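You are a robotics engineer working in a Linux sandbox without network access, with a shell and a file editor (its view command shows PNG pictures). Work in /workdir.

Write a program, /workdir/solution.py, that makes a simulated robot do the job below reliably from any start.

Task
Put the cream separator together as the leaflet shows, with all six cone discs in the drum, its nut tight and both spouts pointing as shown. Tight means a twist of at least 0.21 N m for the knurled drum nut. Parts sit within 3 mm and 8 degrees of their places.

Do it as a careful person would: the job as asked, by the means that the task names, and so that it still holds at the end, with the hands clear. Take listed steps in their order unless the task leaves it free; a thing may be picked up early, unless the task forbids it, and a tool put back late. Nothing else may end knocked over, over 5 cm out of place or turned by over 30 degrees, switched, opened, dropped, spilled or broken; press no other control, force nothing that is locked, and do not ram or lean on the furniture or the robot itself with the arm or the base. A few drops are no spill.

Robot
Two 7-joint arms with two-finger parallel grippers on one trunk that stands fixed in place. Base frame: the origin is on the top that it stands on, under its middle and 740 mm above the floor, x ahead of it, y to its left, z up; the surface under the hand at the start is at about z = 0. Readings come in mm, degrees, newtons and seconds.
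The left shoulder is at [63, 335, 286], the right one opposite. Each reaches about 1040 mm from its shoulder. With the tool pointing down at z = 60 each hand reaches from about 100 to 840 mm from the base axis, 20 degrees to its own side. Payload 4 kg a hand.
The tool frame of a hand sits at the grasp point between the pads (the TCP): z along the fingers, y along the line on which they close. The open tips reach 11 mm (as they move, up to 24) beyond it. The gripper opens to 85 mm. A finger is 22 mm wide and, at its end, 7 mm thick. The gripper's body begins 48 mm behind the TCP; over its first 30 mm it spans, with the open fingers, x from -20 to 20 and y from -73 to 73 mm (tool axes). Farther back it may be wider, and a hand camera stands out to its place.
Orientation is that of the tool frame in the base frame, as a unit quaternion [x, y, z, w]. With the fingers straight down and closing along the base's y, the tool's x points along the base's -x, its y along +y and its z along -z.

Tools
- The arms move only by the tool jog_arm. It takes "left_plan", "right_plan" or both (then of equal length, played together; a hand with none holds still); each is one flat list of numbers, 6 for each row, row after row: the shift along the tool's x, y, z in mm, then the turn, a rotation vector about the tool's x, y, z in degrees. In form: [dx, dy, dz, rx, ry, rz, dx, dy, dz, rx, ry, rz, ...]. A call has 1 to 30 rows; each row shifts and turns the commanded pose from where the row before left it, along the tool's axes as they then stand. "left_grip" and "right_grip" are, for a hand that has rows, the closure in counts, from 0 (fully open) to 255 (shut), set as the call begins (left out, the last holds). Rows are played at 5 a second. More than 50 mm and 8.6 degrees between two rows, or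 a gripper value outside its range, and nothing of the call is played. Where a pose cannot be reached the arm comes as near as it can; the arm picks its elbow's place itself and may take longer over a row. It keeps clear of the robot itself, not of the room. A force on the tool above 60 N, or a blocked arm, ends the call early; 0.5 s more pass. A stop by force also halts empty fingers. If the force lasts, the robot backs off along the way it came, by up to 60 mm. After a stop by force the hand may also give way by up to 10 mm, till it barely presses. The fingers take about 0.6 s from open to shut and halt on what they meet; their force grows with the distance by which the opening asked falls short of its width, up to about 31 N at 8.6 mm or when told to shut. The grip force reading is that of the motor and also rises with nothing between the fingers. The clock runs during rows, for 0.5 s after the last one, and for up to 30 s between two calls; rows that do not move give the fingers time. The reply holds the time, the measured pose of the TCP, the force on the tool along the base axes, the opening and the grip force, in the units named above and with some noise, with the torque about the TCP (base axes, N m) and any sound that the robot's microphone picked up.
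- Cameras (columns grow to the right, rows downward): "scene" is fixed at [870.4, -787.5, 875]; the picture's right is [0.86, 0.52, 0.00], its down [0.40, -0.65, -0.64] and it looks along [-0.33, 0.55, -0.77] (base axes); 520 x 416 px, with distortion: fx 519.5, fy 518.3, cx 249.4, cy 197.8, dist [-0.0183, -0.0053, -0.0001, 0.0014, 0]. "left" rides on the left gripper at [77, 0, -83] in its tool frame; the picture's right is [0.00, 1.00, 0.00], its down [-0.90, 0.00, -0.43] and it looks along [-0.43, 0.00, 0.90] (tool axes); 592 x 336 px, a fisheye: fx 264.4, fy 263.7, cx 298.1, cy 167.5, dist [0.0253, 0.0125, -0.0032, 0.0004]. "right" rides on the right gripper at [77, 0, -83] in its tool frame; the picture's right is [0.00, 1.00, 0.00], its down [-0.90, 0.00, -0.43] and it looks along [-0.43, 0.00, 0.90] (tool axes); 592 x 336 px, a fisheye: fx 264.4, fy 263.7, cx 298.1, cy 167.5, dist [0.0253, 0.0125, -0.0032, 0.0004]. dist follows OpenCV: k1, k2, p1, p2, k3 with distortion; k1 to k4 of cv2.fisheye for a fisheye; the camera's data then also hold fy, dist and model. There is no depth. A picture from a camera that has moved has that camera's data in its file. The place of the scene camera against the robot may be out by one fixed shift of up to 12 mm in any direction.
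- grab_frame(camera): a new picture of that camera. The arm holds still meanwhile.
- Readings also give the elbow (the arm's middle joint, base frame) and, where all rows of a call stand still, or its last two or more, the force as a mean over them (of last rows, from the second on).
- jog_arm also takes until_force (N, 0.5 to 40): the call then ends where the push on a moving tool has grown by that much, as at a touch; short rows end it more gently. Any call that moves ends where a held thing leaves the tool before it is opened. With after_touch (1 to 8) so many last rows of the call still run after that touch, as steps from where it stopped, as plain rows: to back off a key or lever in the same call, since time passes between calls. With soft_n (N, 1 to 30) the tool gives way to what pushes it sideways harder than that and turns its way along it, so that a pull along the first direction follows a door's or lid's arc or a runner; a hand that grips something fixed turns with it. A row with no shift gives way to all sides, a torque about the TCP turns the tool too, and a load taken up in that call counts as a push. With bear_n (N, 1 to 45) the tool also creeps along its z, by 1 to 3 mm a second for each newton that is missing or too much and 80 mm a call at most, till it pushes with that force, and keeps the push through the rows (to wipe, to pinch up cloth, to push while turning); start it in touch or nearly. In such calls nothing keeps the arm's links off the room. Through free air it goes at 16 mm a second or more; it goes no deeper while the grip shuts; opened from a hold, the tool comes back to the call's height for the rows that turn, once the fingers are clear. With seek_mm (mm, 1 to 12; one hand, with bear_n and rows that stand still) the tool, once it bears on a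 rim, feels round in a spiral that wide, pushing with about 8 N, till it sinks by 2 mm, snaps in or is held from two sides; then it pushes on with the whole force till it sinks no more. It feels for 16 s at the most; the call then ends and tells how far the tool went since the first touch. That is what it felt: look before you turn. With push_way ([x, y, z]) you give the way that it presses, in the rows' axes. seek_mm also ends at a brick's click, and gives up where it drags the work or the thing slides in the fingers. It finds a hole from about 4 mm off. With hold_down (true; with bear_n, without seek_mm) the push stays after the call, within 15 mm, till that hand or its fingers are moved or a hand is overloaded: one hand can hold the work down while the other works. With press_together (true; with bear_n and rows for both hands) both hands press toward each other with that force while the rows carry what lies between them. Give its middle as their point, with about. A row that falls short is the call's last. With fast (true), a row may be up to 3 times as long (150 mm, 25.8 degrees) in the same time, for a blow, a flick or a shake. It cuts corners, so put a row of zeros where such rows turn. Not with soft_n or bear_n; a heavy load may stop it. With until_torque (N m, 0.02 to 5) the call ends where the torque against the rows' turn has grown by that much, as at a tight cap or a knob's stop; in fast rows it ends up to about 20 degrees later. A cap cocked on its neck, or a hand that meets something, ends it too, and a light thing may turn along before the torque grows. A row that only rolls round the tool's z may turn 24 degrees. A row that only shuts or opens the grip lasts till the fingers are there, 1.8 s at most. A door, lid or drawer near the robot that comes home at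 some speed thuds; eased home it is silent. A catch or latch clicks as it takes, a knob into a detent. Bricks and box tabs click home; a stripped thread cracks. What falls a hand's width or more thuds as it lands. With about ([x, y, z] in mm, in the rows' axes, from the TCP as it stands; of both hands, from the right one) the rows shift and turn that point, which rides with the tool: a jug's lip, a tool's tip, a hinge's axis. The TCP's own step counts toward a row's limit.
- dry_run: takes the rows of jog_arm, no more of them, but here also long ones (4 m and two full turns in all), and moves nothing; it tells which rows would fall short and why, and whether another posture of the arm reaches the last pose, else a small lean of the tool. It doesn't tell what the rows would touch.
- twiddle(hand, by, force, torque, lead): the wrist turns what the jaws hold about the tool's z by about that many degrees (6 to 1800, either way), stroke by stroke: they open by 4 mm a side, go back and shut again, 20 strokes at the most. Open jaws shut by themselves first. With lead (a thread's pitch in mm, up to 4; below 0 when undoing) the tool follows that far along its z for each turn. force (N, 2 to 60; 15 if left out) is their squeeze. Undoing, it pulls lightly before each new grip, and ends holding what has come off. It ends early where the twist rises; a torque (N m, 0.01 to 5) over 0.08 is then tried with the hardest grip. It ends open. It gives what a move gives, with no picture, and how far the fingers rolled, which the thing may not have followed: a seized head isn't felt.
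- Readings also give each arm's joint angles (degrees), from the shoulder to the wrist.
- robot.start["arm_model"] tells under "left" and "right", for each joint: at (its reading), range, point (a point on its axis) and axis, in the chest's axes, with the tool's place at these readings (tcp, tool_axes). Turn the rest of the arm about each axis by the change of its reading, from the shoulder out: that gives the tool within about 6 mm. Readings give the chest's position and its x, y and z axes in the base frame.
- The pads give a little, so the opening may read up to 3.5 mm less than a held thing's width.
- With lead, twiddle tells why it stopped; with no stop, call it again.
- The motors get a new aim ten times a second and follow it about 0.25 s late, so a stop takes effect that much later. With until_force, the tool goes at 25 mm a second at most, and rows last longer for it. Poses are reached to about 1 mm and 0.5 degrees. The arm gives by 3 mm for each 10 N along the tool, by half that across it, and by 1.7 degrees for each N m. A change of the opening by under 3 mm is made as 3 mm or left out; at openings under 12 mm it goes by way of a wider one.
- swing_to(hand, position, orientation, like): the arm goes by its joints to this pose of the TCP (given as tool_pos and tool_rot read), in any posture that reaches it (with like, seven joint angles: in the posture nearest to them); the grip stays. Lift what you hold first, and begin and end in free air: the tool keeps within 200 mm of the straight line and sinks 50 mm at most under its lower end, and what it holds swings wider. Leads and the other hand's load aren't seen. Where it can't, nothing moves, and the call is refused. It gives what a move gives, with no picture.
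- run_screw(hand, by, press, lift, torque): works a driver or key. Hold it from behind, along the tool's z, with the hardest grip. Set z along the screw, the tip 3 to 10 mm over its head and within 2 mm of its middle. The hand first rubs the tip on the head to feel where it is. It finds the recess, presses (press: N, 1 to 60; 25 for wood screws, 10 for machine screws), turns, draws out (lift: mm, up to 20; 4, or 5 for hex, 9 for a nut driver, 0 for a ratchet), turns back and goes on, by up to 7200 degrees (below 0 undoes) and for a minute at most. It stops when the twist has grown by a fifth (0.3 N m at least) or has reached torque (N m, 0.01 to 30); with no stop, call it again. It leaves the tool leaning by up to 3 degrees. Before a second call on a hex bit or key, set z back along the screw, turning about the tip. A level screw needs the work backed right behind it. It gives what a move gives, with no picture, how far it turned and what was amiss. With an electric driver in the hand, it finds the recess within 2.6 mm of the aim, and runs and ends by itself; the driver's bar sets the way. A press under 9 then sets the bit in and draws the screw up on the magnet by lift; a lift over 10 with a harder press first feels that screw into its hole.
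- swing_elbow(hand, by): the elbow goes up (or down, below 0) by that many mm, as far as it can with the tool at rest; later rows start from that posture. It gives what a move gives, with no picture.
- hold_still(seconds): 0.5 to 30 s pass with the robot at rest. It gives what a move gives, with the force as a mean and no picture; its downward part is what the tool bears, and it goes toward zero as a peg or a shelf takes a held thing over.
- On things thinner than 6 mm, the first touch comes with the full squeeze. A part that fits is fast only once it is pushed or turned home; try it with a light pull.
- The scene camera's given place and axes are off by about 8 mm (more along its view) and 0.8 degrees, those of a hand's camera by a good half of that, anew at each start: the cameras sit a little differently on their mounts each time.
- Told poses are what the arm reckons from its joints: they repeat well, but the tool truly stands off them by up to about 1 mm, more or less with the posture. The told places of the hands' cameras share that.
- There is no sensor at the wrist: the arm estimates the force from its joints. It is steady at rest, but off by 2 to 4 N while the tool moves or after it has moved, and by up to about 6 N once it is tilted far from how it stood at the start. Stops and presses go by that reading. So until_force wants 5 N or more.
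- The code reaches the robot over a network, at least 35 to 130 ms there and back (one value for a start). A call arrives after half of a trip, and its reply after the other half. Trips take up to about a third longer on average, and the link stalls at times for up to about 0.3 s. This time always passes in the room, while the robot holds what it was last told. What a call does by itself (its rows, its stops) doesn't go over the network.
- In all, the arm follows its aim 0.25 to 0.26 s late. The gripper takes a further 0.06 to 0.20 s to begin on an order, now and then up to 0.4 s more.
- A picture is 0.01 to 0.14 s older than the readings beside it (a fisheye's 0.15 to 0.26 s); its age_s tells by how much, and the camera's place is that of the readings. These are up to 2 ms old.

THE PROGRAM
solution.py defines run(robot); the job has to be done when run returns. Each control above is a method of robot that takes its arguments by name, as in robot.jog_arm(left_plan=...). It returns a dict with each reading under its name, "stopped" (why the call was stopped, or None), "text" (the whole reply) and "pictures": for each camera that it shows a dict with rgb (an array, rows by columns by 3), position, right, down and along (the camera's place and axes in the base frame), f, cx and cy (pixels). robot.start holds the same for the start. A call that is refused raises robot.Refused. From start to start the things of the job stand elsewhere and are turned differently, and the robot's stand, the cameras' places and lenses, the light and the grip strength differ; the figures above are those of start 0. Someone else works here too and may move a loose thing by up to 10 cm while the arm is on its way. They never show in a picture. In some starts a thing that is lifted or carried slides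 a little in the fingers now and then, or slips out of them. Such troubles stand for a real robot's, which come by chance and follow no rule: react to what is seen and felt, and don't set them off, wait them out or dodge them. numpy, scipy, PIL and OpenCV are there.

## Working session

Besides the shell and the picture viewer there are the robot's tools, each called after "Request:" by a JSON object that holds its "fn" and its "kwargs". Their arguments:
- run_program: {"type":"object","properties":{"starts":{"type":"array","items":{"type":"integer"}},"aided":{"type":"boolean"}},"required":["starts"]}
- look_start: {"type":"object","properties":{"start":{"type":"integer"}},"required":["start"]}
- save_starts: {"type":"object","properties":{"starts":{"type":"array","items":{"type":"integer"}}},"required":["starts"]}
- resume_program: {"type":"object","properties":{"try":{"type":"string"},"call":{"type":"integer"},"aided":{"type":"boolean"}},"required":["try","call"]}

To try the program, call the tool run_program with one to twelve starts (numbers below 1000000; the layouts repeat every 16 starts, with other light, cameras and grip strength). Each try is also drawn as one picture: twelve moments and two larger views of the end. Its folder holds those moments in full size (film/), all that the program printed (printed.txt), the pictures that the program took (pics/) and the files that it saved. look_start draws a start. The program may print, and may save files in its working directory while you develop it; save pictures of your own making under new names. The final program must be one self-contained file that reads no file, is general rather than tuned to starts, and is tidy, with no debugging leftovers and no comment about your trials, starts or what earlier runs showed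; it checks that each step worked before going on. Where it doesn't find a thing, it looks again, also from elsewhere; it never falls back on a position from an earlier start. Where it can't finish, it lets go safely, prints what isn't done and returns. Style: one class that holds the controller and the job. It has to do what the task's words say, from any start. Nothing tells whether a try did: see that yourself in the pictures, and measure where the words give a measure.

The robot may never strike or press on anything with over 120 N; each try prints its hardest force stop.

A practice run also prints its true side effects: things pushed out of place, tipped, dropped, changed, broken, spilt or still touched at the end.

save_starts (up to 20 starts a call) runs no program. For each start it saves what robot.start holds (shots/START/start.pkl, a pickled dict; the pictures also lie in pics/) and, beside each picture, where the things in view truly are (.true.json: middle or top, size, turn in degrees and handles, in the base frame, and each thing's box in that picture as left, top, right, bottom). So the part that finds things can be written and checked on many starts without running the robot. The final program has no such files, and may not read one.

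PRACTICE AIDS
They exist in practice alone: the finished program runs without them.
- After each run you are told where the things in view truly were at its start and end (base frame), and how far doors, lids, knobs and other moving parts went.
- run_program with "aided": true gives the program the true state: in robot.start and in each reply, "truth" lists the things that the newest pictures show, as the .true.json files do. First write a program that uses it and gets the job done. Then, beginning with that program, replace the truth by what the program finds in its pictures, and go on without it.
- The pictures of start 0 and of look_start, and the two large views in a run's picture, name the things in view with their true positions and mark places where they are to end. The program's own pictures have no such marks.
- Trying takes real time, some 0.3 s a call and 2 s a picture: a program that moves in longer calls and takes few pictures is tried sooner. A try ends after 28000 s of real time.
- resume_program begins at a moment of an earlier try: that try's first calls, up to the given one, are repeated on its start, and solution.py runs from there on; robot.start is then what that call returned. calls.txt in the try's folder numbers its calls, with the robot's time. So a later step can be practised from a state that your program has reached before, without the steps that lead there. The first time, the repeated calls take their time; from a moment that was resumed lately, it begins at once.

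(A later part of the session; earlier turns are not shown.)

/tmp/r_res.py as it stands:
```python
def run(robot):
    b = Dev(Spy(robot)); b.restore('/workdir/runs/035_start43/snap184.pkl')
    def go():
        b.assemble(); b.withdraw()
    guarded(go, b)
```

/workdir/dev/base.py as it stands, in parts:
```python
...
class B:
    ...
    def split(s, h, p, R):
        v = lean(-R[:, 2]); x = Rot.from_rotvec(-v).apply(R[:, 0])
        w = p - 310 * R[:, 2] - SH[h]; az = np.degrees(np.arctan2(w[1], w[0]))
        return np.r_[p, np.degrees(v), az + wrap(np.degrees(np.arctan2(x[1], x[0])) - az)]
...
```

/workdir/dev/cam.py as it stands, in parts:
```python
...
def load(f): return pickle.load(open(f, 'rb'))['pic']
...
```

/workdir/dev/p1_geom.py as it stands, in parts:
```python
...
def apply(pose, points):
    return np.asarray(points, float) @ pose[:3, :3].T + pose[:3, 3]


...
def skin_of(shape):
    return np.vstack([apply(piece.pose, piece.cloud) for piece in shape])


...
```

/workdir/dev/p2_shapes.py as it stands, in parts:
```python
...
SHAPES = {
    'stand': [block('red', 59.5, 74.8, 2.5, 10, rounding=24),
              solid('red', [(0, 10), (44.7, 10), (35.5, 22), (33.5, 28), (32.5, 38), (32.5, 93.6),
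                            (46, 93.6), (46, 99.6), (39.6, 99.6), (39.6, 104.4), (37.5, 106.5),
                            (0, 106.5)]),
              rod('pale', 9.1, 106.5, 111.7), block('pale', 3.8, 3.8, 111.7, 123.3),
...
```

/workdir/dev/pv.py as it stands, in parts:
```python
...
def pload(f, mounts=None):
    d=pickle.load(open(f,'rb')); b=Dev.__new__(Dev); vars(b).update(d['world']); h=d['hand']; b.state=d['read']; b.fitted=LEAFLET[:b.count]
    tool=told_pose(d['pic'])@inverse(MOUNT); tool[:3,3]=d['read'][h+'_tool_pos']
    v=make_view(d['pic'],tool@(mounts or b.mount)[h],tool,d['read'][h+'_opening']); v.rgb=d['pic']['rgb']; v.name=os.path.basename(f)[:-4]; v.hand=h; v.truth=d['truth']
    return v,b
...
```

```bash
cd /workdir/dev; sed -n 330,760p p5_job.py
```

```text
    def locate(self, thing):
        """Measures a part from close by; tells how far it is from where it was thought to be."""
        views, shape, others = [self.look()], SHAPES[thing.kind], self.bodies(thing, BOARDS)
        turns = np.outer(range(-12, 13, 3) if thing.kind == 'crank' else [0], Z)
        guess = nudged(views, shape, thing.pose, others, grid((12, 1), (12, 1), (0, 1)), turns)
        before = thing.pose
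        self.accept(thing, *best_fit(views, thing.kind, [guess], self.ground(), others))
        if 'spout' in thing.kind:
            self.accept(thing, *aimed(views, thing.kind, thing.pose, others))
        return gap(shape, before, thing.pose)

    def accept(self, thing, pose, score):
        if score < SURE:
            self.forget(thing)
            raise RuntimeError(f'the {thing.kind} is no longer where it was')
        thing.pose = pose

    def sight_machine(self, view, others):
        """Measures the stand, which is loose, and tells how well it shows."""
        whole = merged((shape, inverse(self.stand) @ pose) for shape, pose in self.machine())
        spread = (1, 1, 0.3, 0.02, 0.02, 0.5)
        fit = refine([view], whole, self.stand, spread, others, (3, 2))
        for extents, good in (([16], 0.42), ([110, 16], 0.33)):
            if fit[1] < good:
                guess = self.stand
                for extent in extents:
                    offsets = grid((extent, 1 + extent // 100), (extent, 1 + extent // 100), (0, 1))
                    guess = nudged([view], whole, guess, others, offsets, np.outer(range(-9, 10, 3), Z))
                fit = best_of(fit, refine([view], whole, guess, (2, 2, *spread[2:5], 4), others, (3, 2, 2)))
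        if fit[1] < 0.3:
            raise RuntimeError('the stand is not where it was')
        self.stand = fit[0]
        return fit[1]

    def sight_load(self, view):
        """Measures how the part sits between the fingers, and tells how well it shows."""
        kind, others = self.load.kind, self.bodies(without=BOARDS)
        pads = view.tool @ shift(0, 0, tip_reach(self.load.grip.width) - 5)
        shape, before, swivel = SHAPES[kind], view.tool @ self.load.held, self.load.grip.swivel
        spread = (2, 1, 1, min(swivel, 1), swivel, min(swivel, 1))
        pose, score = refine([view], shape, before, spread, others, (4, 2, 2), pads)
        if score < 0.45:
            guess = nudged([view], shape, before, others, grid((14, 1), (0, 1), (14, 1)) @ pads[:3, :3].T,
                           np.outer(np.linspace(-8, 8, 13) * swivel, pads[:3, 1]))
            slid = refine([view], shape, guess, spread, others, (3, 2, 2), pads)
            if slid[1] > score + 0.04:
                pose, score = slid
        if score < 0.28:
            raise RuntimeError(f'the {kind} does not show between the fingers')
        if 'spout' in kind:
            turned, shown = aimed([view], kind, pose, others)
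            pose = turned if shown > SURE else pose
        self.load.held = inverse(view.tool) @ pose
        return score

    def sight_seated(self, step, height=0):
        """Measures a part that was let go at its seat; where it doesn't show, looks from elsewhere."""
        shape, spread = SHAPES[step.kind], (1, 1, 2, 2, 2, 4)
        for turned in (None, -50, 50):
            if turned is None and np.linalg.norm((self.tool() - self.stand)[:2, 3]) < 150:
                view = self.look()
            else:
                yaw = outward(self.hand, self.stand[:3, 3]) + (turned or 0)
                view = self.view_from(self.hand, shift(self.stand[:3, 3]) @ pointing_down(yaw))
            self.sight_machine(view, [(shape, raised(self.stand @ step.seat, height))])
            seat, others = raised(self.stand @ step.seat, height), self.machine()
            pose, score = refine([view], shape, seat, spread, others, (4, 3, 2), seat)
            if score < 0.48:
                guess = nudged([view], shape, raised(seat, 3), others, grid((3, 1), (3, 1), (10, 1)),
                               grid((8, 2), (8, 2), (0, 1)))
                pose, score = best_of((pose, score), refine([view], shape, guess, spread, others, (3, 2, 2), guess))
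            if 'spout' in step.kind and score > 0.4:
                pose, score = aimed([view], step.kind, pose, others)
            if score > 0.4:
                return pose
        self.released = None
        self.last_seen[step.kind] = self.stand[:3, 3]
        raise RuntimeError(f'the {step.kind} does not show in its place')

    # ------------------------------------------------------------------ picking up

    def way_in(self, step):
        return self.stand[:3, :3] @ step.way

    def seat_for(self, step, held, yaw, before=0):
        """The tool's pose that puts a part held like this on its seat, or so far before it."""
        tool = self.stand @ step.seat @ inverse(held)
        if step.round:
            tool = turn(Z * (yaw - bearing(tool[:3, 0])), self.stand[:3, 3]) @ tool
        return shift(-self.way_in(step) * before) @ tool

    def yaw_at_stand(self, hand, step, grip, held, heights):
        """The wrist's yaw that suits a part held like this best at the stand, and its merit."""
        middle, points, options = outward(hand, self.stand[:3, 3]), hand_points(grip.width), []
        top = max(apply(pose, skin_of(shape))[:, 2].max() for shape, pose in self.machine()[-2:])
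        over = max(step.entry, (top - step.seat[2, 3]) * -step.way[2]) + 22
        for turned in range(-135, 136, 15) if step.round else [0]:
            poses = [self.seat_for(step, held, middle + turned, before) for before in (0, over)]
            spare = min(min(slack(hand, pose), headroom(heights, pose, points), 10) for pose in poses)
            options.append((spare - abs(turned) / 60 if spare >= 0 and grip.to_seat else NO_WAY,
                            middle + turned))
        return max(options)

    def plan(self, step, thing):
        """The hand, the grasp and the fingers' opening that suit a part best."""
        posts = [(SHAPES[other.kind], other.pose) for other in self.things if other.kind in POSTS
                 and np.linalg.norm((other.pose - thing.pose)[:2, 3]) > 10]
        around = self.bodies(thing, POSTS) + posts
        maps = [height_map(around, margin) for margin in (2, 6, 12)]
        beside_stand = height_map(around[len(self.machine()):], 6)
        up = own_up(thing.pose)
        top = (apply(thing.pose, skin_of(SHAPES[thing.kind])) @ up).max()
        best, at_stand = None, {}
        for hand, play, (grip, grasp, awkward) in itertools.product(HANDS, (18, 9), grasps(step)):
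            tool, wide = thing.pose @ grasp, min(grip.width + play, 85.3)
            if slack(hand, tool) < 0:
                continue
            points = np.vstack([hand_points(wide), hand_points(grip.width)])
            above = shift(up * max(top + 22 - (apply(tool, points) @ up).min(), 32)) @ tool
            ease = min(min(slack(hand, pose), headroom(maps[0], np.eye(4), arm_points(hand, pose)) / 2)
                       for pose in (tool, above))
            room = sum(min(headroom(heights, tool, points), headroom(heights, above, points)) > 0.5
                       for heights in maps)
            if ease < 0 or not room:
                continue
            held = inverse(grasp)
            key = (hand, *(held[:, 2:] if step.round else held).round(2).ravel())
            if key not in at_stand:
                at_stand[key] = self.yaw_at_stand(hand, step, grip, held, beside_stand)[0]
            yaw = bearing(tool[:3, 0])
            repeats = sum(old.hand == hand and abs(wrap(old.yaw - yaw)) < 25 for old in self.tried)
            merit = (at_stand[key] + min(ease, 10) + 8 * room + play / 2 - 0.7 * awkward - 3 * repeats
                     - abs(wrap(yaw - outward(hand, tool[:3, 3]))) / 40 + 0.5 * (hand == self.hand))
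            if merit > (best.merit if best else -np.inf):
                best = SimpleNamespace(merit=merit, hand=hand, grip=grip, grasp=grasp, wide=wide, yaw=yaw,
                                       above=inverse(thing.pose) @ above)
        return best

    def approach(self, step):
        """Brings a hand over the part and measures it; gives the part and the plan for it."""
        if not self.known(step.kind):
            self.remember(step.kind, self.search(step.kind))
        thing = self.known(step.kind)
        for _ in range(3):
            plan = self.plan(step, thing)
            if plan is None:
                self.accept(thing, *self.look_closer(thing.kind, thing.pose, thing))
                continue
            self.tried.append(plan)
            self.use(plan.hand)
            self.travel(thing.pose @ plan.above, plan.wide)
            if self.locate(thing) < 5:
                return thing, plan
        raise RuntimeError(f'no hand can take the {step.kind} as it lies')

    def pick(self, step):
        thing, plan = self.approach(step)
        tool, above = thing.pose @ plan.grasp, thing.pose @ plan.above
        self.move(above, step=20)
        if self.push(tool, -own_up(thing.pose), 10) > 4:
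            self.move(above, step=20)
            raise RuntimeError(f'the fingers met something over the {step.kind}')
        self.settle(tool)
        if step.kind == 'sealing ring':
            self.pinch_lightly(55.6)
        else:
            self.set_fingers(0)
        if not self.holds(plan.grip):
            self.set_fingers(plan.wide)
            self.move(above, step=20)
            raise RuntimeError(f'the fingers did not close on the {step.kind}')
        self.forget(thing)
        self.load = SimpleNamespace(kind=step.kind, grip=plan.grip, source=thing.pose, corrections=0,
                                    held=inverse(self.tool()) @ thing.pose)
        if step.kind == 'sealing ring':
            self.lift_ring(step)
        if not self.move(raised(self.tool(), 32), step=16) or not self.holds(plan.grip):
            raise RuntimeError(f'the {step.kind} did not come up')

    def pinch_lightly(self, opening):
        """Closes on soft rubber again and again, till the motor only just feels it."""
        for _ in range(14):
            forces = []
            for _ in range(3):
                self.set_fingers(opening)
                forces.append(self.state[f'{self.hand}_finger_force'])
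            if 0.25 < np.mean(forces) < 0.8:
                return
            opening += 0.33 * np.sign(np.mean(forces) - 0.5)
            self.set_fingers(opening + 5)

    def lift_ring(self, step):
        """Lifts the ring a little; if it has slid down the pads, it is put back for a new grip."""
        low, shape = self.tool(), SHAPES[step.kind]
        self.move(raised(low, 16))
        view, others = self.look(), self.bodies(without=BOARDS)
        wanted = view.tool @ self.load.held
        guess = nudged([view], shape, raised(wanted, -8), others, grid((3, 1), (3, 1), (9, 1)))
        pose, score = refine([view], shape, guess, (2, 2, 2, 2, 2, 0.1), others, (3, 2, 2))
        sunk = (wanted - pose)[2, 3]
        if score > 0.35 and sunk < 3.5 and tilt_of(pose) < 8:
            return
        self.move(raised(low, np.clip(sunk + 4, 0, 16)), step=8, rest=1)
        self.remember(step.kind, self.load.source)
        self.let_go()
        self.move(raised(low, 35))
        raise RuntimeError('the sealing ring slid in the fingers')

    # ------------------------------------------------------------------ putting on

    def line_up(self, step, aside):
        """Brings the load just before its guide; gives the tool's pose with the load seated.

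        aside: an offset across the way in, along the camera's view and square to it.
        """
        beside_stand = height_map(self.bodies()[len(self.machine()):], 4)
        merit, yaw = self.yaw_at_stand(self.hand, step, self.load.grip, self.load.held, beside_stand)
        if merit == NO_WAY:
            self.set_down(step)
            raise RuntimeError(f'the {step.kind} needs another grip')

        def ready(before=step.entry + 7):
            tool = self.seat_for(step, self.load.held, yaw, before)
            square = unit(np.cross(self.way_in(step), (tool @ MOUNT)[:3, 2]))
            return shift(aside[0] * np.cross(square, self.way_in(step)) + aside[1] * square) @ tool

        if np.abs(ready() - self.tool()).max() > 6:
            self.travel(shift(-self.way_in(step) * 8) @ ready())
        for _ in range(4):
            before, view = ready(), self.look()
            self.sight_load(view)
            self.sight_machine(view, [(SHAPES[step.kind], view.tool @ self.load.held)])
            self.settle(ready())
            if gap([KNUCKLE], before, ready()) < 2.5:
                break
        return ready(0)

    def put_on(self, step):
        """Lines the load up and slides it home, again if it catches; then lets go of it."""
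        way = self.way_in(step)
        for aside in SECOND_AIMS * (2 if step.kind == 'tap' else 1):
            seated = self.line_up(step, aside)
            goal = shift(-way * (step.drop or -1.5)) @ seated
            short = self.push(goal, way, 5 if step.kind == 'crank' else 7)
            if not self.holds(self.load.grip):
                raise RuntimeError(f'the {step.kind} left the fingers')
            if step.kind == 'drum bottom' and 7 < short < 14:
                short = self.find_socket(goal)
            if short < step.proud + 5:
                self.released = SimpleNamespace(load=self.load, hand=self.hand, tool=self.tool())
                self.let_go()
                self.move(self.drawn_back(step, self.tool()), step=25, rest=1)
                return
            self.move(shift(-way * (step.entry + 7)) @ seated, step=10, rest=1)
        raise RuntimeError(f'the {step.kind} does not go home')

    def drawn_back(self, step, tool):
        """The tool's pose with the open fingers clear of a part that they have put on."""
        return tool @ shift(0, 0, -45) if step.kind == 'crank' else raised(tool, 45)

    def find_socket(self, goal):
        """Turns the drum bottom on the spindle till its square socket drops over it."""
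        axis, start = self.stand[:3, 3], self.tool()
        sense = max((1, -1), key=lambda s: slack(self.hand, turn(Z * s * 90, axis) @ start))
        for _ in range(10):
            tool = self.tool()
            self.bear_down(5, rows_along([turn(Z * sense * 2 * k, axis) @ tool for k in range(6)]))
            if (self.tool() - goal)[2, 3] < 8:
                break
        return self.push(raised(self.tool(), (goal - self.tool())[2, 3]), -Z, 7)

    def tighten(self, step):
        """Takes the nut squarely, runs it down in long strokes and tightens it to the torque."""
        grip, square, _ = next(grasps(step))
        wide, advance = grip.width + 12, NUT_PITCH * NUT_STROKE / 360

        def hold(hand, height, turned=NUT_STROKE / 2):
            return self.seat_for(step, inverse(square), outward(hand, self.stand[:3, 3]) + turned, height + 2)

        self.use(max(HANDS, key=lambda hand: min(slack(hand, hold(hand, 45)), 5) + (hand == self.hand)))
        self.travel(hold(self.hand, 45), wide)
        proud = min((self.sight_seated(step, step.proud) - step.seat)[2, 3], step.proud)
        self.move(hold(self.hand, 45), hold(self.hand, proud), step=15, rest=1, opening=wide)
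        for height in np.arange(proud, 0.3, -advance):
            self.settle(hold(self.hand, height))
            self.set_fingers(0)
            turning = self.bear_down(4, rolls(NUT_STROKE), until_torque=0.5)
            self.set_fingers(wide)
            if not turning:
                break
            self.play(rolls(-NUT_STROKE))
        stops = 0
        for _ in range(5):
            self.settle(hold(self.hand, 0, 40))
            self.state = self.robot.twiddle(hand=self.hand, by=360, lead=NUT_PITCH, torque=NUT_TORQUE)
            stops += 'rose to the torque' in (self.state['stopped'] or '')
            if stops == 2:
                self.move(raised(self.tool(), 45), rest=1)
                return
        raise RuntimeError('the drum nut does not come tight')

    def correct(self, step, pose):
        """Presses down or rights a part that lies askew, or takes it off again by the same grip."""
        load, tool, way = self.released.load, self.released.tool, self.way_in(step)
        point, opening = Z * load.grip.tips, min(load.grip.width + 12, 85.3)
        tool = shift(apply(pose, point) - apply(tool @ load.held, point)) @ tool
        load.corrections += 1
        self.use(self.released.hand)
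        if gap([KNUCKLE], self.tool(), self.drawn_back(step, tool)) > 30:
            self.travel(self.drawn_back(step, tool))
        self.move(self.drawn_back(step, tool), opening=load.grip.width - 8 if step.drop else opening)
        self.push(tool, tool[:3, 2], 7)
        if not step.drop:
            self.set_fingers(0)
        if step.kind == 'tap':
            self.push(shift(apply(self.stand @ step.seat, point) - apply(pose, point)) @ tool, way, 7)
        if step.drop or step.kind == 'tap' or not self.holds(load.grip):
            self.set_fingers(opening)
            self.move(self.drawn_back(step, self.tool()), step=25, rest=1)
            return
        load.held = inverse(self.tool()) @ pose
        self.load, self.released = load, None
        self.move(shift(-way * (step.entry + 7)) @ self.tool(), step=10, rest=1)

    def clear_places(self, kind):
        """Poses in which a part can stand on the bare table, the nearest to the stand first."""
        rest = attitudes(kind)[0][0]
        skin, heights = apply(rest, skin_of(SHAPES[kind])[::5]), height_map(self.bodies(), 14)
        places = grid((200, 25), (525, 25), (0, 1)) + (500, -100, 0)
        for place in sorted(places, key=lambda p: np.linalg.norm(p - self.stand[:3, 3] + 60 * X)):
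            poses = [shift(place) @ turn(Z * yaw) for yaw in range(0, 360, 20)]
            poses = [pose @ rest for pose in poses if not heights[cells_of(apply(pose, skin))].any()]
            if poses:
                yield poses

    def set_down(self, step, for_good=False):
        """Stands the load on a clear patch of the table from which it can be put on, and lets go."""
        held, heights = self.load.held, height_map(self.bodies(), 8)
        points = hand_points(min(self.load.grip.width + 12, 85.3))

        def ease(pose):
            tool = pose @ inverse(held)
            twist = abs(wrap(bearing(tool[:3, 0]) - outward(self.hand, tool[:3, 3])))
            room = min(headroom(heights, tool, points) + 1, headroom(heights, np.eye(4), arm_points(self.hand, tool)))
            return min(slack(self.hand, tool), slack(self.hand, raised(tool, 60)), 100 * room, 10) - twist / 60

        for poses in self.clear_places(step.kind):
            pose = max(poses, key=ease)
            if ease(pose) < 0:
                continue
            plan = self.plan(step, SimpleNamespace(kind=step.kind, pose=pose))
            if for_good or plan and plan.merit > 0:
                self.travel(raised(pose @ inverse(held), 20))
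                self.push(raised(pose @ inverse(held), -6), -Z, 6)
                self.let_go()
                self.remember(step.kind, pose)
                self.move(raised(self.tool(), 45))
                return
        raise LookupError(f'there is no room to put the {step.kind} down')

    def let_go(self):
        self.set_fingers(min(self.load.grip.width + 12, 85.3))
        self.load = None

    # ------------------------------------------------------------------ the steps

    def fit(self, step):
        """Does one step of the leaflet, or what is left of it, and checks it."""
        if not self.released:
            if not self.load:
                self.pick(step)
            self.put_on(step)
        if step.proud:
            self.tighten(step)
        pose = self.sight_seated(step)
        if misfit(SHAPES[step.kind], pose, self.stand @ step.seat) > step.leeway + self.released.load.corrections / 3:
            if not step.proud:
                self.correct(step, pose)
            raise RuntimeError(f'the {step.kind} was not quite in its place')
        self.released, self.tried = None, []
        self.fitted.append(step)

    def recover(self):
        """After a mishap: notes a lost load and frees the fingers."""
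        if self.load and not self.holds(self.load.grip):
            self.last_seen[self.load.kind] = self.tool()[:3, 3]
            self.let_go()
        self.use(self.hand)

    def persist(self, action, tries):
        """Does something, and begins it anew after each mishap."""
        for attempt in range(tries):
            try:
                if attempt:
                    self.recover()
                return action()
            except (RuntimeError, self.robot.Refused) as trouble:
                print(f'Trying again: {trouble}.')
        raise LookupError('this step failed too often')

    def withdraw(self):
        """Puts down what is still held, and takes both hands away from the machine."""
        if self.load:
            self.set_down(LEAFLET[len(self.fitted)], for_good=True)
        self.park()

    def assemble(self):
        for step in LEAFLET[len(self.fitted):]:
            self.persist(functools.partial(self.fit, step), 14 if step.kind == 'sealing ring' else 9)

    def run(self):
        try:
            self.persist(self.survey, 3)
            self.assemble()
        except LookupError as trouble:
            print(f'Giving up: {trouble}.')
        try:
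            self.persist(self.withdraw, 3)
        except LookupError as trouble:
            print(f'The hands are not clear: {trouble}.')
        undone = [step.kind for step in LEAFLET[len(self.fitted):]]
        print(f'Not fitted: {", ".join(undone)}.' if undone else 'The separator is put together.')


def run(robot):
    Assembler(robot).run()
```

```bash
cd /workdir/dev; cat x_debug.py r_all.py build.sh res.sh lg.sh pv.py e19.py r_res.py
```

```text
import pickle, time as _time, traceback, sys
np.set_printoptions(suppress=True, linewidth=200, precision=2)
def fmt(p): return f'{p[:3,3].round(1)} z{(p[:3,2][:2]*57.3).round(1)} yaw {bearing(p[:3,0]):.1f}'
class Spy:
    """counts calls, logs the unusual lines of replies"""
    def __init__(s, robot, n=0): s.r, s.n, s.start, s.Refused = robot, n, robot.start, robot.Refused; s.truth = {}; s.last = robot.start
    def __getattr__(s, name):
        def call(**kw):
            try: L = getattr(s.r, name)(**kw)
            finally: s.n += 1
            s.last = L
            extra = [l for l in L['text'].split('\n') if l and not l.startswith(('left_', 'right_', 'chest', 'time', 'truth', 'hardest', 'stops so')) and 'joints allow' not in l]
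            if extra and name != 'grab_frame': print(f'   ![{s.n}]', ' | '.join(extra).replace('the force on the tool changed by as much as was asked; the commanded pose now lies on the row\'s line, as far along as the tool got', 'touch')[:420])
            return L
        return call
_best_fit = best_fit
def best_fit(views, kind, *a):
    p, sc = _best_fit(views, kind, *a); print(f'  fit {kind} {sc:.2f}', fmt(p)); return p, sc
class Dev(Assembler):
    tag = ''
    def look(s):
        v = super().look(); L = s.robot.last; hand = s.hand
        s.pname = f'p{s.robot.n:04d}_{hand[0]}_{s.tag}'.replace(' ', '_')
        pickle.dump(dict(pic=L['pictures'][hand], hand=hand, truth=L.get('truth'), read={k: x for k, x in s.state.items() if k not in ('pictures', 'truth')}, world=s.world()), open(s.pname + '.pkl', 'wb'))
        return v
    def world(s): return {k: x for k, x in vars(s).items() if k not in ('robot', 'state', 'view', 'fitted')} | {'count': len(s.fitted)}
    def snap(s, name):
        pickle.dump(s.world(), open(f'snap{s.robot.n}.pkl', 'wb')); print(f'== snap {s.robot.n} t={s.state["time"]} cpu={_time.process_time():.0f} {name}', flush=True)
    def restore(s, f):
        vars(s).update(pickle.load(open(f, 'rb'))); s.tried = []; s.fitted = LEAFLET[:s.count]; s.robot.n = int(f.split('snap')[-1][:-4])
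    def show(s, tag=''):
        L = s.state; h = s.hand
        print(f'  {tag} {h[0]} pos', L[h + '_tool_pos'], 'open', L[h + '_opening'], L[h + '_finger_force'], 'q', [int(x) for x in L[h + '_joint angles']], 'elb', round(L[h + '_elbow'][2] - elbow_for(h, s.tool(h))[0][2]), 'n', s.robot.n)
    def tru(s, name, near=None):
        T = [t for t in s.robot.last.get('truth') or [] if name in t['name'] and (name != 'float' or t['name'] == name)]
        if near is not None: T = sorted(T, key=lambda t: np.linalg.norm(np.array(t['centre']) - near))[:1]
        return [f"T{t['centre']} y{t['yaw']} t{t['tilt']} z{t['foot_top_z']}" for t in T]
    def calibrate_camera(s):
        r = super().calibrate_camera(); d = inverse(MOUNT) @ s.mount[s.hand]; print(f'  cal {s.hand} {r:.2f}', d[:3, 3], rotation_vector(d), fmt(s.stand), s.tru('stand')); return r
    def survey(s): s.tag = 'survey'; super().survey(); s.snap('survey')
    def plan(s, step, thing):
        p = super().plan(step, thing); print(*((f'  plan {p.hand} merit {p.merit:.1f} wide {p.wide:.0f} grip {p.grip.width}', fmt(thing.pose @ p.grasp)) if p else ['  NO PLAN'])); return p
    def locate(s, thing):
        try: r = super().locate(thing); print(f'  moved {r:.1f}', end=''); return r
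        finally: print('  loc', s.pname, s.tru(thing.kind, thing.pose[:3, 3]))
    def pick(s, step): super().pick(step); s.show('picked')
    def unfold(s): s.show('unfold'); super().unfold(); s.show('unfolded')
    def sight_load(s, view):
        a = s.load.held; r = super().sight_load(view); d = s.load.held @ inverse(a)
        print(f'  held {r:.2f} d', (s.load.held - a)[:3, 3].round(1), rotation_vector(d).round(1), 'open', s.opening(), s.pname, s.tru(s.load.kind, s.tool()[:3, 3]), (view.tool @ s.load.held)[:3, 3].round(1)); return r
    def sight_machine(s, view, others):
        b = s.stand; r = super().sight_machine(view, others); print(f'  stand {r:.2f} d', (s.stand - b)[:3, 3].round(1), f'yaw {bearing(s.stand[:3,0]):.1f}', s.tru('stand')); return r
    def push(s, goal, way, force):
        r = super().push(goal, way, force); print(f'  push short {r:.1f} off', (s.tool() - goal)[:3, 3].round(1), 'F', s.state[s.hand + '_force'], 'n', s.robot.n); return r
    def lift_ring(s, step):
        o = s.opening()
        try: super().lift_ring(step)
        finally: print('  ring', o, s.opening(), s.pname, s.tru('ring'))
    def sight_seated(s, step, height=0):
        r = super().sight_seated(step, height); seat = s.stand @ step.seat
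        print(f'  check {LAST[0]:.2f}', fmt(inverse(seat) @ r), f'misfit {misfit(SHAPES[step.kind], r, seat):.1f}', s.pname, s.tru(step.kind, seat[:3, 3] + 8 * Z)); return r
    def set_down(s, step, for_good=False): print('  SET DOWN'); super().set_down(step, for_good); print('  set down at', fmt(s.known(step.kind).pose))
    def fit(s, step):
        s.tag = step.kind; print('--', len(s.fitted), step.kind); super().fit(step); s.snap(step.kind)
    def recover(s):
        s.show('trouble'); print('   ', s.tru(s.tag, s.tool()[:3, 3])); s.snap('trouble'); super().recover()
LAST = [0]; _refine = refine
def refine(*a):
    r = _refine(*a); LAST[0] = r[1]; return r
def guarded(f, b):
    out = sys.stdout; sys.stdout = open('log.txt', 'w'); msg = 'finished'
    try: f()
    except Exception as e: traceback.print_exc(file=sys.stdout); msg = repr(e)[:200]; b.snap('error')
    sys.stdout.close(); sys.stdout = out
    print(len(b.fitted), 'fitted;', msg, '; t', b.state['time'], [l.strip().split(': ')[-1][4:50] for l in open('log.txt') if l.startswith(('Trying', 'Giving'))])
def run(robot):
    b = Dev(Spy(robot)); guarded(b.run, b)
#!/bin/bash
cd /workdir/dev; cat p1_geom.py p2_shapes.py p3_vision.py p3b_search.py p4_arm.py p5_job.py "$@" > ../solution.py; python3 -c "import ast;ast.parse(open('../solution.py').read())"
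#!/bin/bash
# res.sh RUN SNAP : build a resume program
cd /workdir/dev; sed "s#SNAP#/workdir/runs/$1/snap$2.pkl#" r_res.py > /tmp/r_res.py; ./build.sh x_debug.py /tmp/r_res.py
#!/bin/bash
# lg.sh RUN PATTERN [max lines] : the log of those steps
awk -v p="$2" '/^-- /{on=($0 ~ p)} on' /workdir/runs/$1/log.txt | sed 's/  */ /g; s/\[ /[/g; s/ \]/]/g; s/\.0\([],]\)/\1/g' | grep -v "^ stand 0\.[5-9]\|^== snap.*trouble" | cut -c1-${4:-230} | head -${3:-40}
"""pv.py run n1 n2 ...: saved pictures with the program's belief at that time (before the fit)"""
import sys, glob, pickle, os
exec(''.join(open('/workdir/dev/'+f).read() for f in ('p1_geom.py','p2_shapes.py','p3_vision.py','p3b_search.py','p4_arm.py','p5_job.py','x_debug.py')))
from prof import pack
def pload(f, mounts=None):
    d=pickle.load(open(f,'rb')); b=Dev.__new__(Dev); vars(b).update(d['world']); h=d['hand']; b.state=d['read']; b.fitted=LEAFLET[:b.count]
    tool=told_pose(d['pic'])@inverse(MOUNT); tool[:3,3]=d['read'][h+'_tool_pos']
    v=make_view(d['pic'],tool@(mounts or b.mount)[h],tool,d['read'][h+'_opening']); v.rgb=d['pic']['rgb']; v.name=os.path.basename(f)[:-4]; v.hand=h; v.truth=d['truth']
    return v,b
def draw(v,bodies,crop=(148,20,448,320),s=2.1,cols=None):
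    im=cv2.resize(v.rgb[crop[1]:crop[3],crop[0]:crop[2]],None,fx=s,fy=s,interpolation=cv2.INTER_CUBIC)
    for i,(sh,p) in enumerate(bodies):
        px=traced(v,sh,p,[b for j,b in enumerate(bodies) if j!=i and b[0][0].size<150])[1]
        for u in ((px-crop[:2]+0.5)*s-0.5): cv2.circle(im,tuple(np.round(u*8).astype(int)),7,(cols[i] if cols else (0,255,0)),-1,cv2.LINE_AA,3)
    cv2.putText(im,v.name,(2,14),0,0.5,(0,0,255),2); return im
def belief(v,b):
    B=b.bodies(); c=[(0,255,0)]*len(B)
    if b.load: B.append((SHAPES[b.load.kind],v.tool@b.load.held)); c.append((0,255,255))
    return B,c
def find(run,n): return glob.glob(f'/workdir/runs/{run}/p{int(n):04d}_*.pkl')[0]
def survey_of(run):
    """the first tour's views with calibrated mounts, and the world after the survey"""
    snaps=sorted(glob.glob(f'/workdir/runs/{run}/snap*.pkl'),key=lambda f:int(f.split('snap')[-1][:-4]))
    b=Assembler(SimpleNamespace(start={})); vars(b).update(pickle.load(open(snaps[0],'rb'))); b.fitted=[]
    return [pload(f,b.mount)[0] for f in sorted(glob.glob(f'/workdir/runs/{run}/p*.pkl'))[:7]],b
if __name__=='__main__':
    run=sys.argv[1]; ims=[]; full='full' in sys.argv; raw='raw' in sys.argv
    for a in sys.argv[2:]:
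        if a in('full','raw'): continue
        if ':' in a: run,a=a.split(':')
        v,b=pload(find(run,a)); B,c=belief(v,b)
        ims.append(draw(v,[] if raw else B,cols=c,**(dict(crop=(0,0,592,336),s=1.06) if full else {})))
    pack(ims,'/workdir/v/a.png')
class Dropped(Exception): pass
class Dropper(Dev):
    frac = None
    def move(s, *goals, **o):
        if s.frac is not None and s.load and o.get('step') == 49:
            f, s.frac = s.frac, None
            super().move(*goals[:max(1, int(np.ceil(f * len(goals))))], **o)
            s.play([np.zeros(6)] * 6, min(s.opening() + 14, 85.3)); raise Dropped()
        return super().move(*goals, **o)
def run(robot):
    b = Dropper(Spy(robot)); rng = np.random.default_rng(int(abs(robot.start['right_joint angles'][0] * 1000 + robot.start['pictures']['scene']['f'] * 100)))
    def go():
        b.persist(b.survey, 3)
        for k, step in enumerate(LEAFLET):
            if k in (6, 7, 8): continue
            b.tag = step.kind; b.tried = []; print('--', k, step.kind)
            try:
                b.pick(step); b.frac = rng.uniform(0.05, 0.9)
                if step.kind == 'skim milk spout': b.travel(shift(*b.stand[:2, 3], 300) @ pointing_down(bearing(b.tool()[:3, 0])))
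                else: b.line_up(step, (0, 0))
            except Dropped: pass
            except (RuntimeError, LookupError) as e:
                print('skip', e); b.frac = None
                if b.load: b.let_go()
                continue
            at = (b.tool() @ b.load.held)[:3, 3]; b.load = None; b.tag = 'drop ' + step.kind
            try:
                b.move(raised(b.tool(), max(200 - b.tool()[2, 3], 0)))
                hand = b.hand; yaw = outward(hand, at)
                b.view_from(hand, shift(*at[:2], 300) @ pointing_down(yaw))
                T = [t for t in b.robot.last.get('truth') or [] if step.kind in t['name'] and (step.kind != 'float' or t['name'] == 'float')]
                T = [t for t in T if all(np.linalg.norm(np.array(t['centre'])[:2] - o.pose[:2, 3]) > 6 for o in b.things if o.kind in (step.kind, 'junk disc'))]
                T = sorted(T, key=lambda t: np.linalg.norm(np.array(t['centre']) - at))[:1]
                c = np.array(T[0]['centre'], float) if T else at * (1, 1, 0)
                n0 = b.robot.n
                if 300 < c[0] < 760 and c[2] > -20:
                    for turned in (-60, 0, 60): b.view_from(hand, shift(*c[:2], 150 + 30 * (step.kind == 'milk tank')) @ pointing_down(yaw + turned))
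                print('DROP', step.kind, 'from', at.round(), 'n', n0, b.robot.n, [(t['centre'], t['yaw'], t['tilt'], t['foot_top_z']) for t in T])
                if T:
                    name = 'junk disc' if 'disc' in step.kind else f'junk {k}'
                    SHAPES[name] = [rod('pale', 26 if 'disc' in step.kind else np.ptp(skin_of(SHAPES[step.kind]), axis=0).max() / 2, 0, 22 if 'disc' in step.kind else T[0]['foot_top_z'][1])]
                    b.remember(name, shift(*c[:2], 0)); pickle.dump({n: x for n, x in SHAPES.items() if 'junk' in n}, open('junk.pkl', 'wb'))
            except RuntimeError as e: print('trouble', e)
    guarded(go, b)
def run(robot):
    b = Dev(Spy(robot)); b.restore('SNAP')
    def go():
        b.assemble(); b.withdraw()
    guarded(go, b)
```

```bash
cd /workdir/dev; mkdir -p old/c8; cp p*_*.py x_debug.py old/c8/
grep -h ^DROP ../runs/039_start64/log.txt | sed 's/  */ /g' | cut -c1-170; cat e18.py | head -50; python3 - <<'E'
import pickle
s=pickle.load(open('/workdir/shots/0/start.pkl','rb'))
for j in s['arm_model']['left']['joints'] if isinstance(s['arm_model']['left'],dict) and 'joints' in s['arm_model']['left'] else [s['arm_model']['left']]: print(j)
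E
```

```text
DROP crank from [525. -92. 111.] n 41 49 [([576.0, -81.0, 11.0], 112.0, 90, [0.0, 22.0])]
DROP drum bottom from [ 488. -308. 118.] n 62 68 [([487.0, -309.0, 52.0], 174.0, 0, [10.0, 93.0])]
DROP sealing ring from [ 510. -324. 123.] n 99 105 [([537.0, -352.0, 12.0], 15.0, 180, [10.0, 14.0])]
DROP cone disc from [ 547. -242. 147.] n 116 122 [([537.0, -276.0, 17.0], 35.0, 25, [-4.0, 39.0])]
DROP cone disc from [ 550. -282. 143.] n 134 140 [([543.0, -268.0, 21.0], 116.0, 38, [-6.0, 47.0])]
DROP cone disc from [ 533. -227. 190.] n 152 158 [([527.0, -253.0, 28.0], -123.0, 126, [-4.0, 60.0])]
DROP drum hood from [ 627. -179. 129.] n 169 175 [([741.0, -179.0, 25.0], 26.0, 0, [0.0, 49.0])]
DROP drum nut from [ 445. -160. 128.] n 186 192 []
DROP skim milk spout from [645. 49. 73.] n 205 211 [([651.0, 38.0, 44.0], 38.0, 0, [10.0, 78.0])]
DROP cream spout from [545. -56. 126.] n 225 231 [([548.0, -19.0, 36.0], 130.0, 9, [5.0, 67.0])]
DROP float chamber from [560. -75. 175.] n 243 249 [([643.0, -164.0, 44.0], 2.0, 90, [-12.0, 100.0])]
DROP float from [ 516. -290. 184.] n 261 267 [([547.0, -346.0, 24.0], -29.0, 134, [-6.0, 53.0])]
DROP milk tank from [489. 199. 86.] n 279 285 [([486.0, 195.0, 53.0], -152.0, 0, [10.0, 95.0])]
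DROP tap from [ 495. -227. 211.] n 297 303 []
def run(robot):
    b = Dev(Spy(robot)); b.restore('/workdir/runs/037_start52/snap43.pkl')
    def T(kind, near):
        b.look(); return b.tru(kind, near)
    def go():
        for step, place in ((LEAFLET[3], (400, -150, 0)), (LEAFLET[2], (400, -60, 0))):
            b.tag = step.kind; b.tried = []
            b.pick(step); held = b.load.held; w = step.grips[0].width
            pose = shift(place) @ turn(Z * (bearing(b.tool()[:3, 0]) - bearing(inverse(held)[:3, 0])))
            b.travel(raised(pose @ inverse(held), 25)); b.push(raised(pose @ inverse(held), 0), -Z, 6); b.let_go(); b.move(raised(b.tool(), 40))
            b.remember(step.kind, pose); thing = b.things[-1]
            for up in (None, 0, 0.7, -0.7, 1.4, 0, None):
                grasp = turn(Z * 15) @ pointing_down(0) @ shift(0, 0, -tip_reach(w))
                b.move(raised(thing.pose @ grasp, 35), opening=w + 8, rest=1); b.locate(thing)
                tool = thing.pose @ grasp
                b.move(raised(tool, 8), step=20, rest=1); b.set_fingers(w + 5)
                if up is None: b.push(raised(tool, -4), -Z, 6)
                else: b.move(raised(tool, up), step=3, rest=1)
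                z = b.tool()[2, 3] - tip_reach(w); F = b.state['right_force']
                if 'ring' in step.kind: b.pinch_lightly(55.6)
                else: b.set_fingers(0)
                o, f = b.opening(), b.state['right_finger_force']; z2 = b.tool()[2, 3] - tip_reach(w)
                low = b.tool(); b.move(raised(low, 16)); t1 = T(step.kind, place); o1 = b.opening()
                b.move(raised(low, 16) @ shift(30, 0, 0), raised(low, 16), step=30); t2 = T(step.kind, place)
                print('TRY', step.kind, up, f'tips z {z:.1f} {z2:.1f}', F, 'open', o, f, o1, b.opening(), t1, t2)
                b.move(raised(low, 2), step=8, rest=1); b.set_fingers(w + 10); b.move(raised(low, 35))
    guarded(go, b)
{'at': [28.62, 39.49, -11.0, 50.5, 6.93, 90.57, 142.92], 'range': [[-175.0, 175.0], [-126.0, 126.0], [-175.0, 175.0], [2.0, 145.0], [-175.0, 175.0], [-117.0, 117.0], [-175.0, 175.0]], 'point': [[60.0, 330.0, -128.3], [62.6, 334.7, 0.0], [183.1, 276.2, 162.4], [296.7, 207.1, 325.5], [459.1, 76.4, 328.3], [543.5, 12.3, 329.2], [543.2, 12.2, 161.8]], 'axis': [[0.0, 0.0, -1.0], [0.479, 0.8778, 0.0], [0.5582, -0.3046, 0.7718], [0.5995, 0.7911, -0.1214], [0.7977, -0.603, 0.0093], [0.6031, 0.7977, -0.0006], [-0.0009, -0.0001, -1.0]], 'slides': [False, False, False, False, False, False, False], 'tcp': [543.1, 12.2, 19.7], 'tool_axes': [[-1.0, 0.0002, 0.0009], [0.0002, 1.0, -0.0001], [-0.0009, -0.0001, -1.0]]}
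```

```bash
cd /workdir/dev; cat > drops.py <<'E'
"""loader for the 039 drop dataset"""
import re, ast, time
exec(open('/workdir/dev/pv.py').read().split("if __name__")[0])
def cases():
    out=[]
    for run in sorted(glob.glob('/workdir/runs/039_start*')):
        for l in open(run+'/log.txt'):
            m=re.match(r'DROP (.*) from \[(.*?)\] n (\d+) (\d+) (.*)',l)
            if m:
                kind,at,n0,n1,T=m.groups(); T=ast.literal_eval(T)
                fs=[f for f in sorted(glob.glob(run+'/p*_drop_*.pkl')) if int(n0)<=int(os.path.basename(f)[1:5])<=int(n1)]
                out.append(SimpleNamespace(run=run,name=run[-2:]+':'+n0,kind=kind,at=np.array(at.split(),float),T=T[0] if T else None,files=fs))
    return out
def load_case(c):
    if os.path.exists(c.run+'/junk.pkl'): SHAPES.update(pickle.load(open(c.run+'/junk.pkl','rb')))
    vs=[pload(f) for f in c.files]
    return [v for v,b in vs], vs[0][1]
def bbox_centre(kind,pose):
    s=skin_of(SHAPES[kind]); return apply(pose,(s.min(0)+s.max(0))/2)
E
python3 - <<'E'
exec(open('/workdir/dev/drops.py').read())
C=cases(); print(len(C))
from collections import defaultdict
d=defaultdict(list)
for c in C: d[c.kind].append(f"{c.name}/{len(c.files)}:{c.T[2] if c.T else '?'}")
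for k,v in d.items(): print(k,' '.join(v))
E
grep -h "^TRY sealing" ../runs/038*/log.txt | sed 's/  */ /g' | cut -c1-220
```

```text
101
crank 64:41/4:90 65:40/4:90 66:59/4:90 67:41/4:90 69:72/4:90 70:51/4:99 76:41/4:90 79:56/4:90
drum bottom 64:62/4:0 65:60/4:0 66:80/4:116 67:61/4:108 69:92/4:0 70:68/4:108 76:61/4:30 79:76/4:108
sealing ring 64:99/4:180 65:85/4:0 66:105/4:154 67:92/4:21 69:118/4:159 70:94/4:0 76:88/4:0 79:103/4:23
cone disc 64:116/4:25 64:134/4:38 64:152/4:126 65:102/4:147 65:121/4:180 66:123/4:3 66:140/4:0 66:159/4:166 67:109/4:41 67:128/4:146 67:145/4:177 69:135/4:52 69:154/4:22 69:171/4:0 70:113/4:0 70:130/4:180 70:149/4:127 76:107/4:0
drum hood 64:169/4:0 65:144/1:0 66:177/4:126 67:164/4:126 69:189/4:126 70:167/4:6 76:149/4:0
drum nut 64:186/4:? 65:155/4:? 67:181/4:? 69:208/4:? 70:184/4:? 76:166/4:? 79:170/4:?
skim milk spout 64:205/4:0 65:173/4:7 66:207/4:0 67:201/4:162 69:227/4:90 70:203/4:0 76:186/1:180
cream spout 64:225/4:9 65:192/4:180 66:226/1:0 69:246/4:90 70:221/4:15 76:198/4:136 79:201/4:171
float chamber 64:243/4:90 65:210/4:0 66:238/4:180 67:224/4:0 69:265/4:157 70:240/4:0 76:217/4:180 79:220/4:16
float 64:261/4:134 65:228/4:0 66:256/4:0 67:246/4:0 69:284/4:24 76:235/4:19 79:238/4:0
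milk tank 64:279/4:0 65:247/4:22 66:274/4:61 67:265/4:0 69:304/4:61 70:278/4:0 76:253/4:0 79:257/4:0
tap 64:297/4:? 65:267/4:? 66:292/4:? 67:283/4:? 69:324/4:? 70:296/4:? 76:271/4:? 79:275/4:?
TRY sealing ring None tips z -1.1 0.2 [-1.4, 0.1, 1.0] open 55.9 0.4 55.9 55.9 ['T[400.0, -61.0, 17.0] y90.0 t0 z[15.0, 18.0]'] ['T[400.0, -59.0, 19.0] y90.0 t0 z[17.0, 20.0]']
TRY sealing ring 0 tips z -0.5 0.1 [-1.0, -0.8, 0.6] open 55.9 0.6 55.9 55.9 ['T[401.0, -60.0, 2.0] y91.0 t0 z[0.0, 4.0]'] ['T[401.0, -60.0, 2.0] y91.0 t0 z[0.0, 4.0]']
TRY sealing ring 0.7 tips z 1.3 1.6 [-0.7, 0.0, 1.3] open 55.5 0.3 55.5 55.1 ['T[401.0, -59.0, 17.0] y90.0 t0 z[16.0, 19.0]'] ['T[400.0, -59.0, 2.0] y90.0 t1 z[0.0, 5.0]']
TRY sealing ring -0.7 tips z -0.7 0.1 [-1.3, 1.0, 3.5] open 55.9 0.0 55.9 55.9 ['T[401.0, -59.0, 16.0] y90.0 t0 z[14.0, 18.0]'] ['T[400.0, -60.0, 18.0] y90.0 t0 z[16.0, 19.0]']
TRY sealing ring 1.4 tips z 1.2 1.0 [-2.8, 0.0, 0.3] open 55.9 0.7 55.9 55.9 ['T[400.0, -59.0, 18.0] y90.0 t0 z[17.0, 20.0]'] ['T[401.0, -59.0, 18.0] y90.0 t0 z[16.0, 20.0]']
TRY sealing ring 0 tips z -0.0 0.1 [-2.2, -0.6, -0.5] open 55.9 0.8 55.9 55.9 ['T[400.0, -59.0, 18.0] y90.0 t0 z[16.0, 20.0]'] ['T[402.0, -60.0, 18.0] y90.0 t0 z[16.0, 20.0]']
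TRY sealing ring None tips z -0.9 0.2 [-0.9, -0.2, 2.5] open 55.9 0.8 55.9 55.9 ['T[402.0, -60.0, 2.0] y90.0 t0 z[0.0, 4.0]'] ['T[402.0, -60.0, 2.0] y90.0 t0 z[0.0, 4.0]']
```

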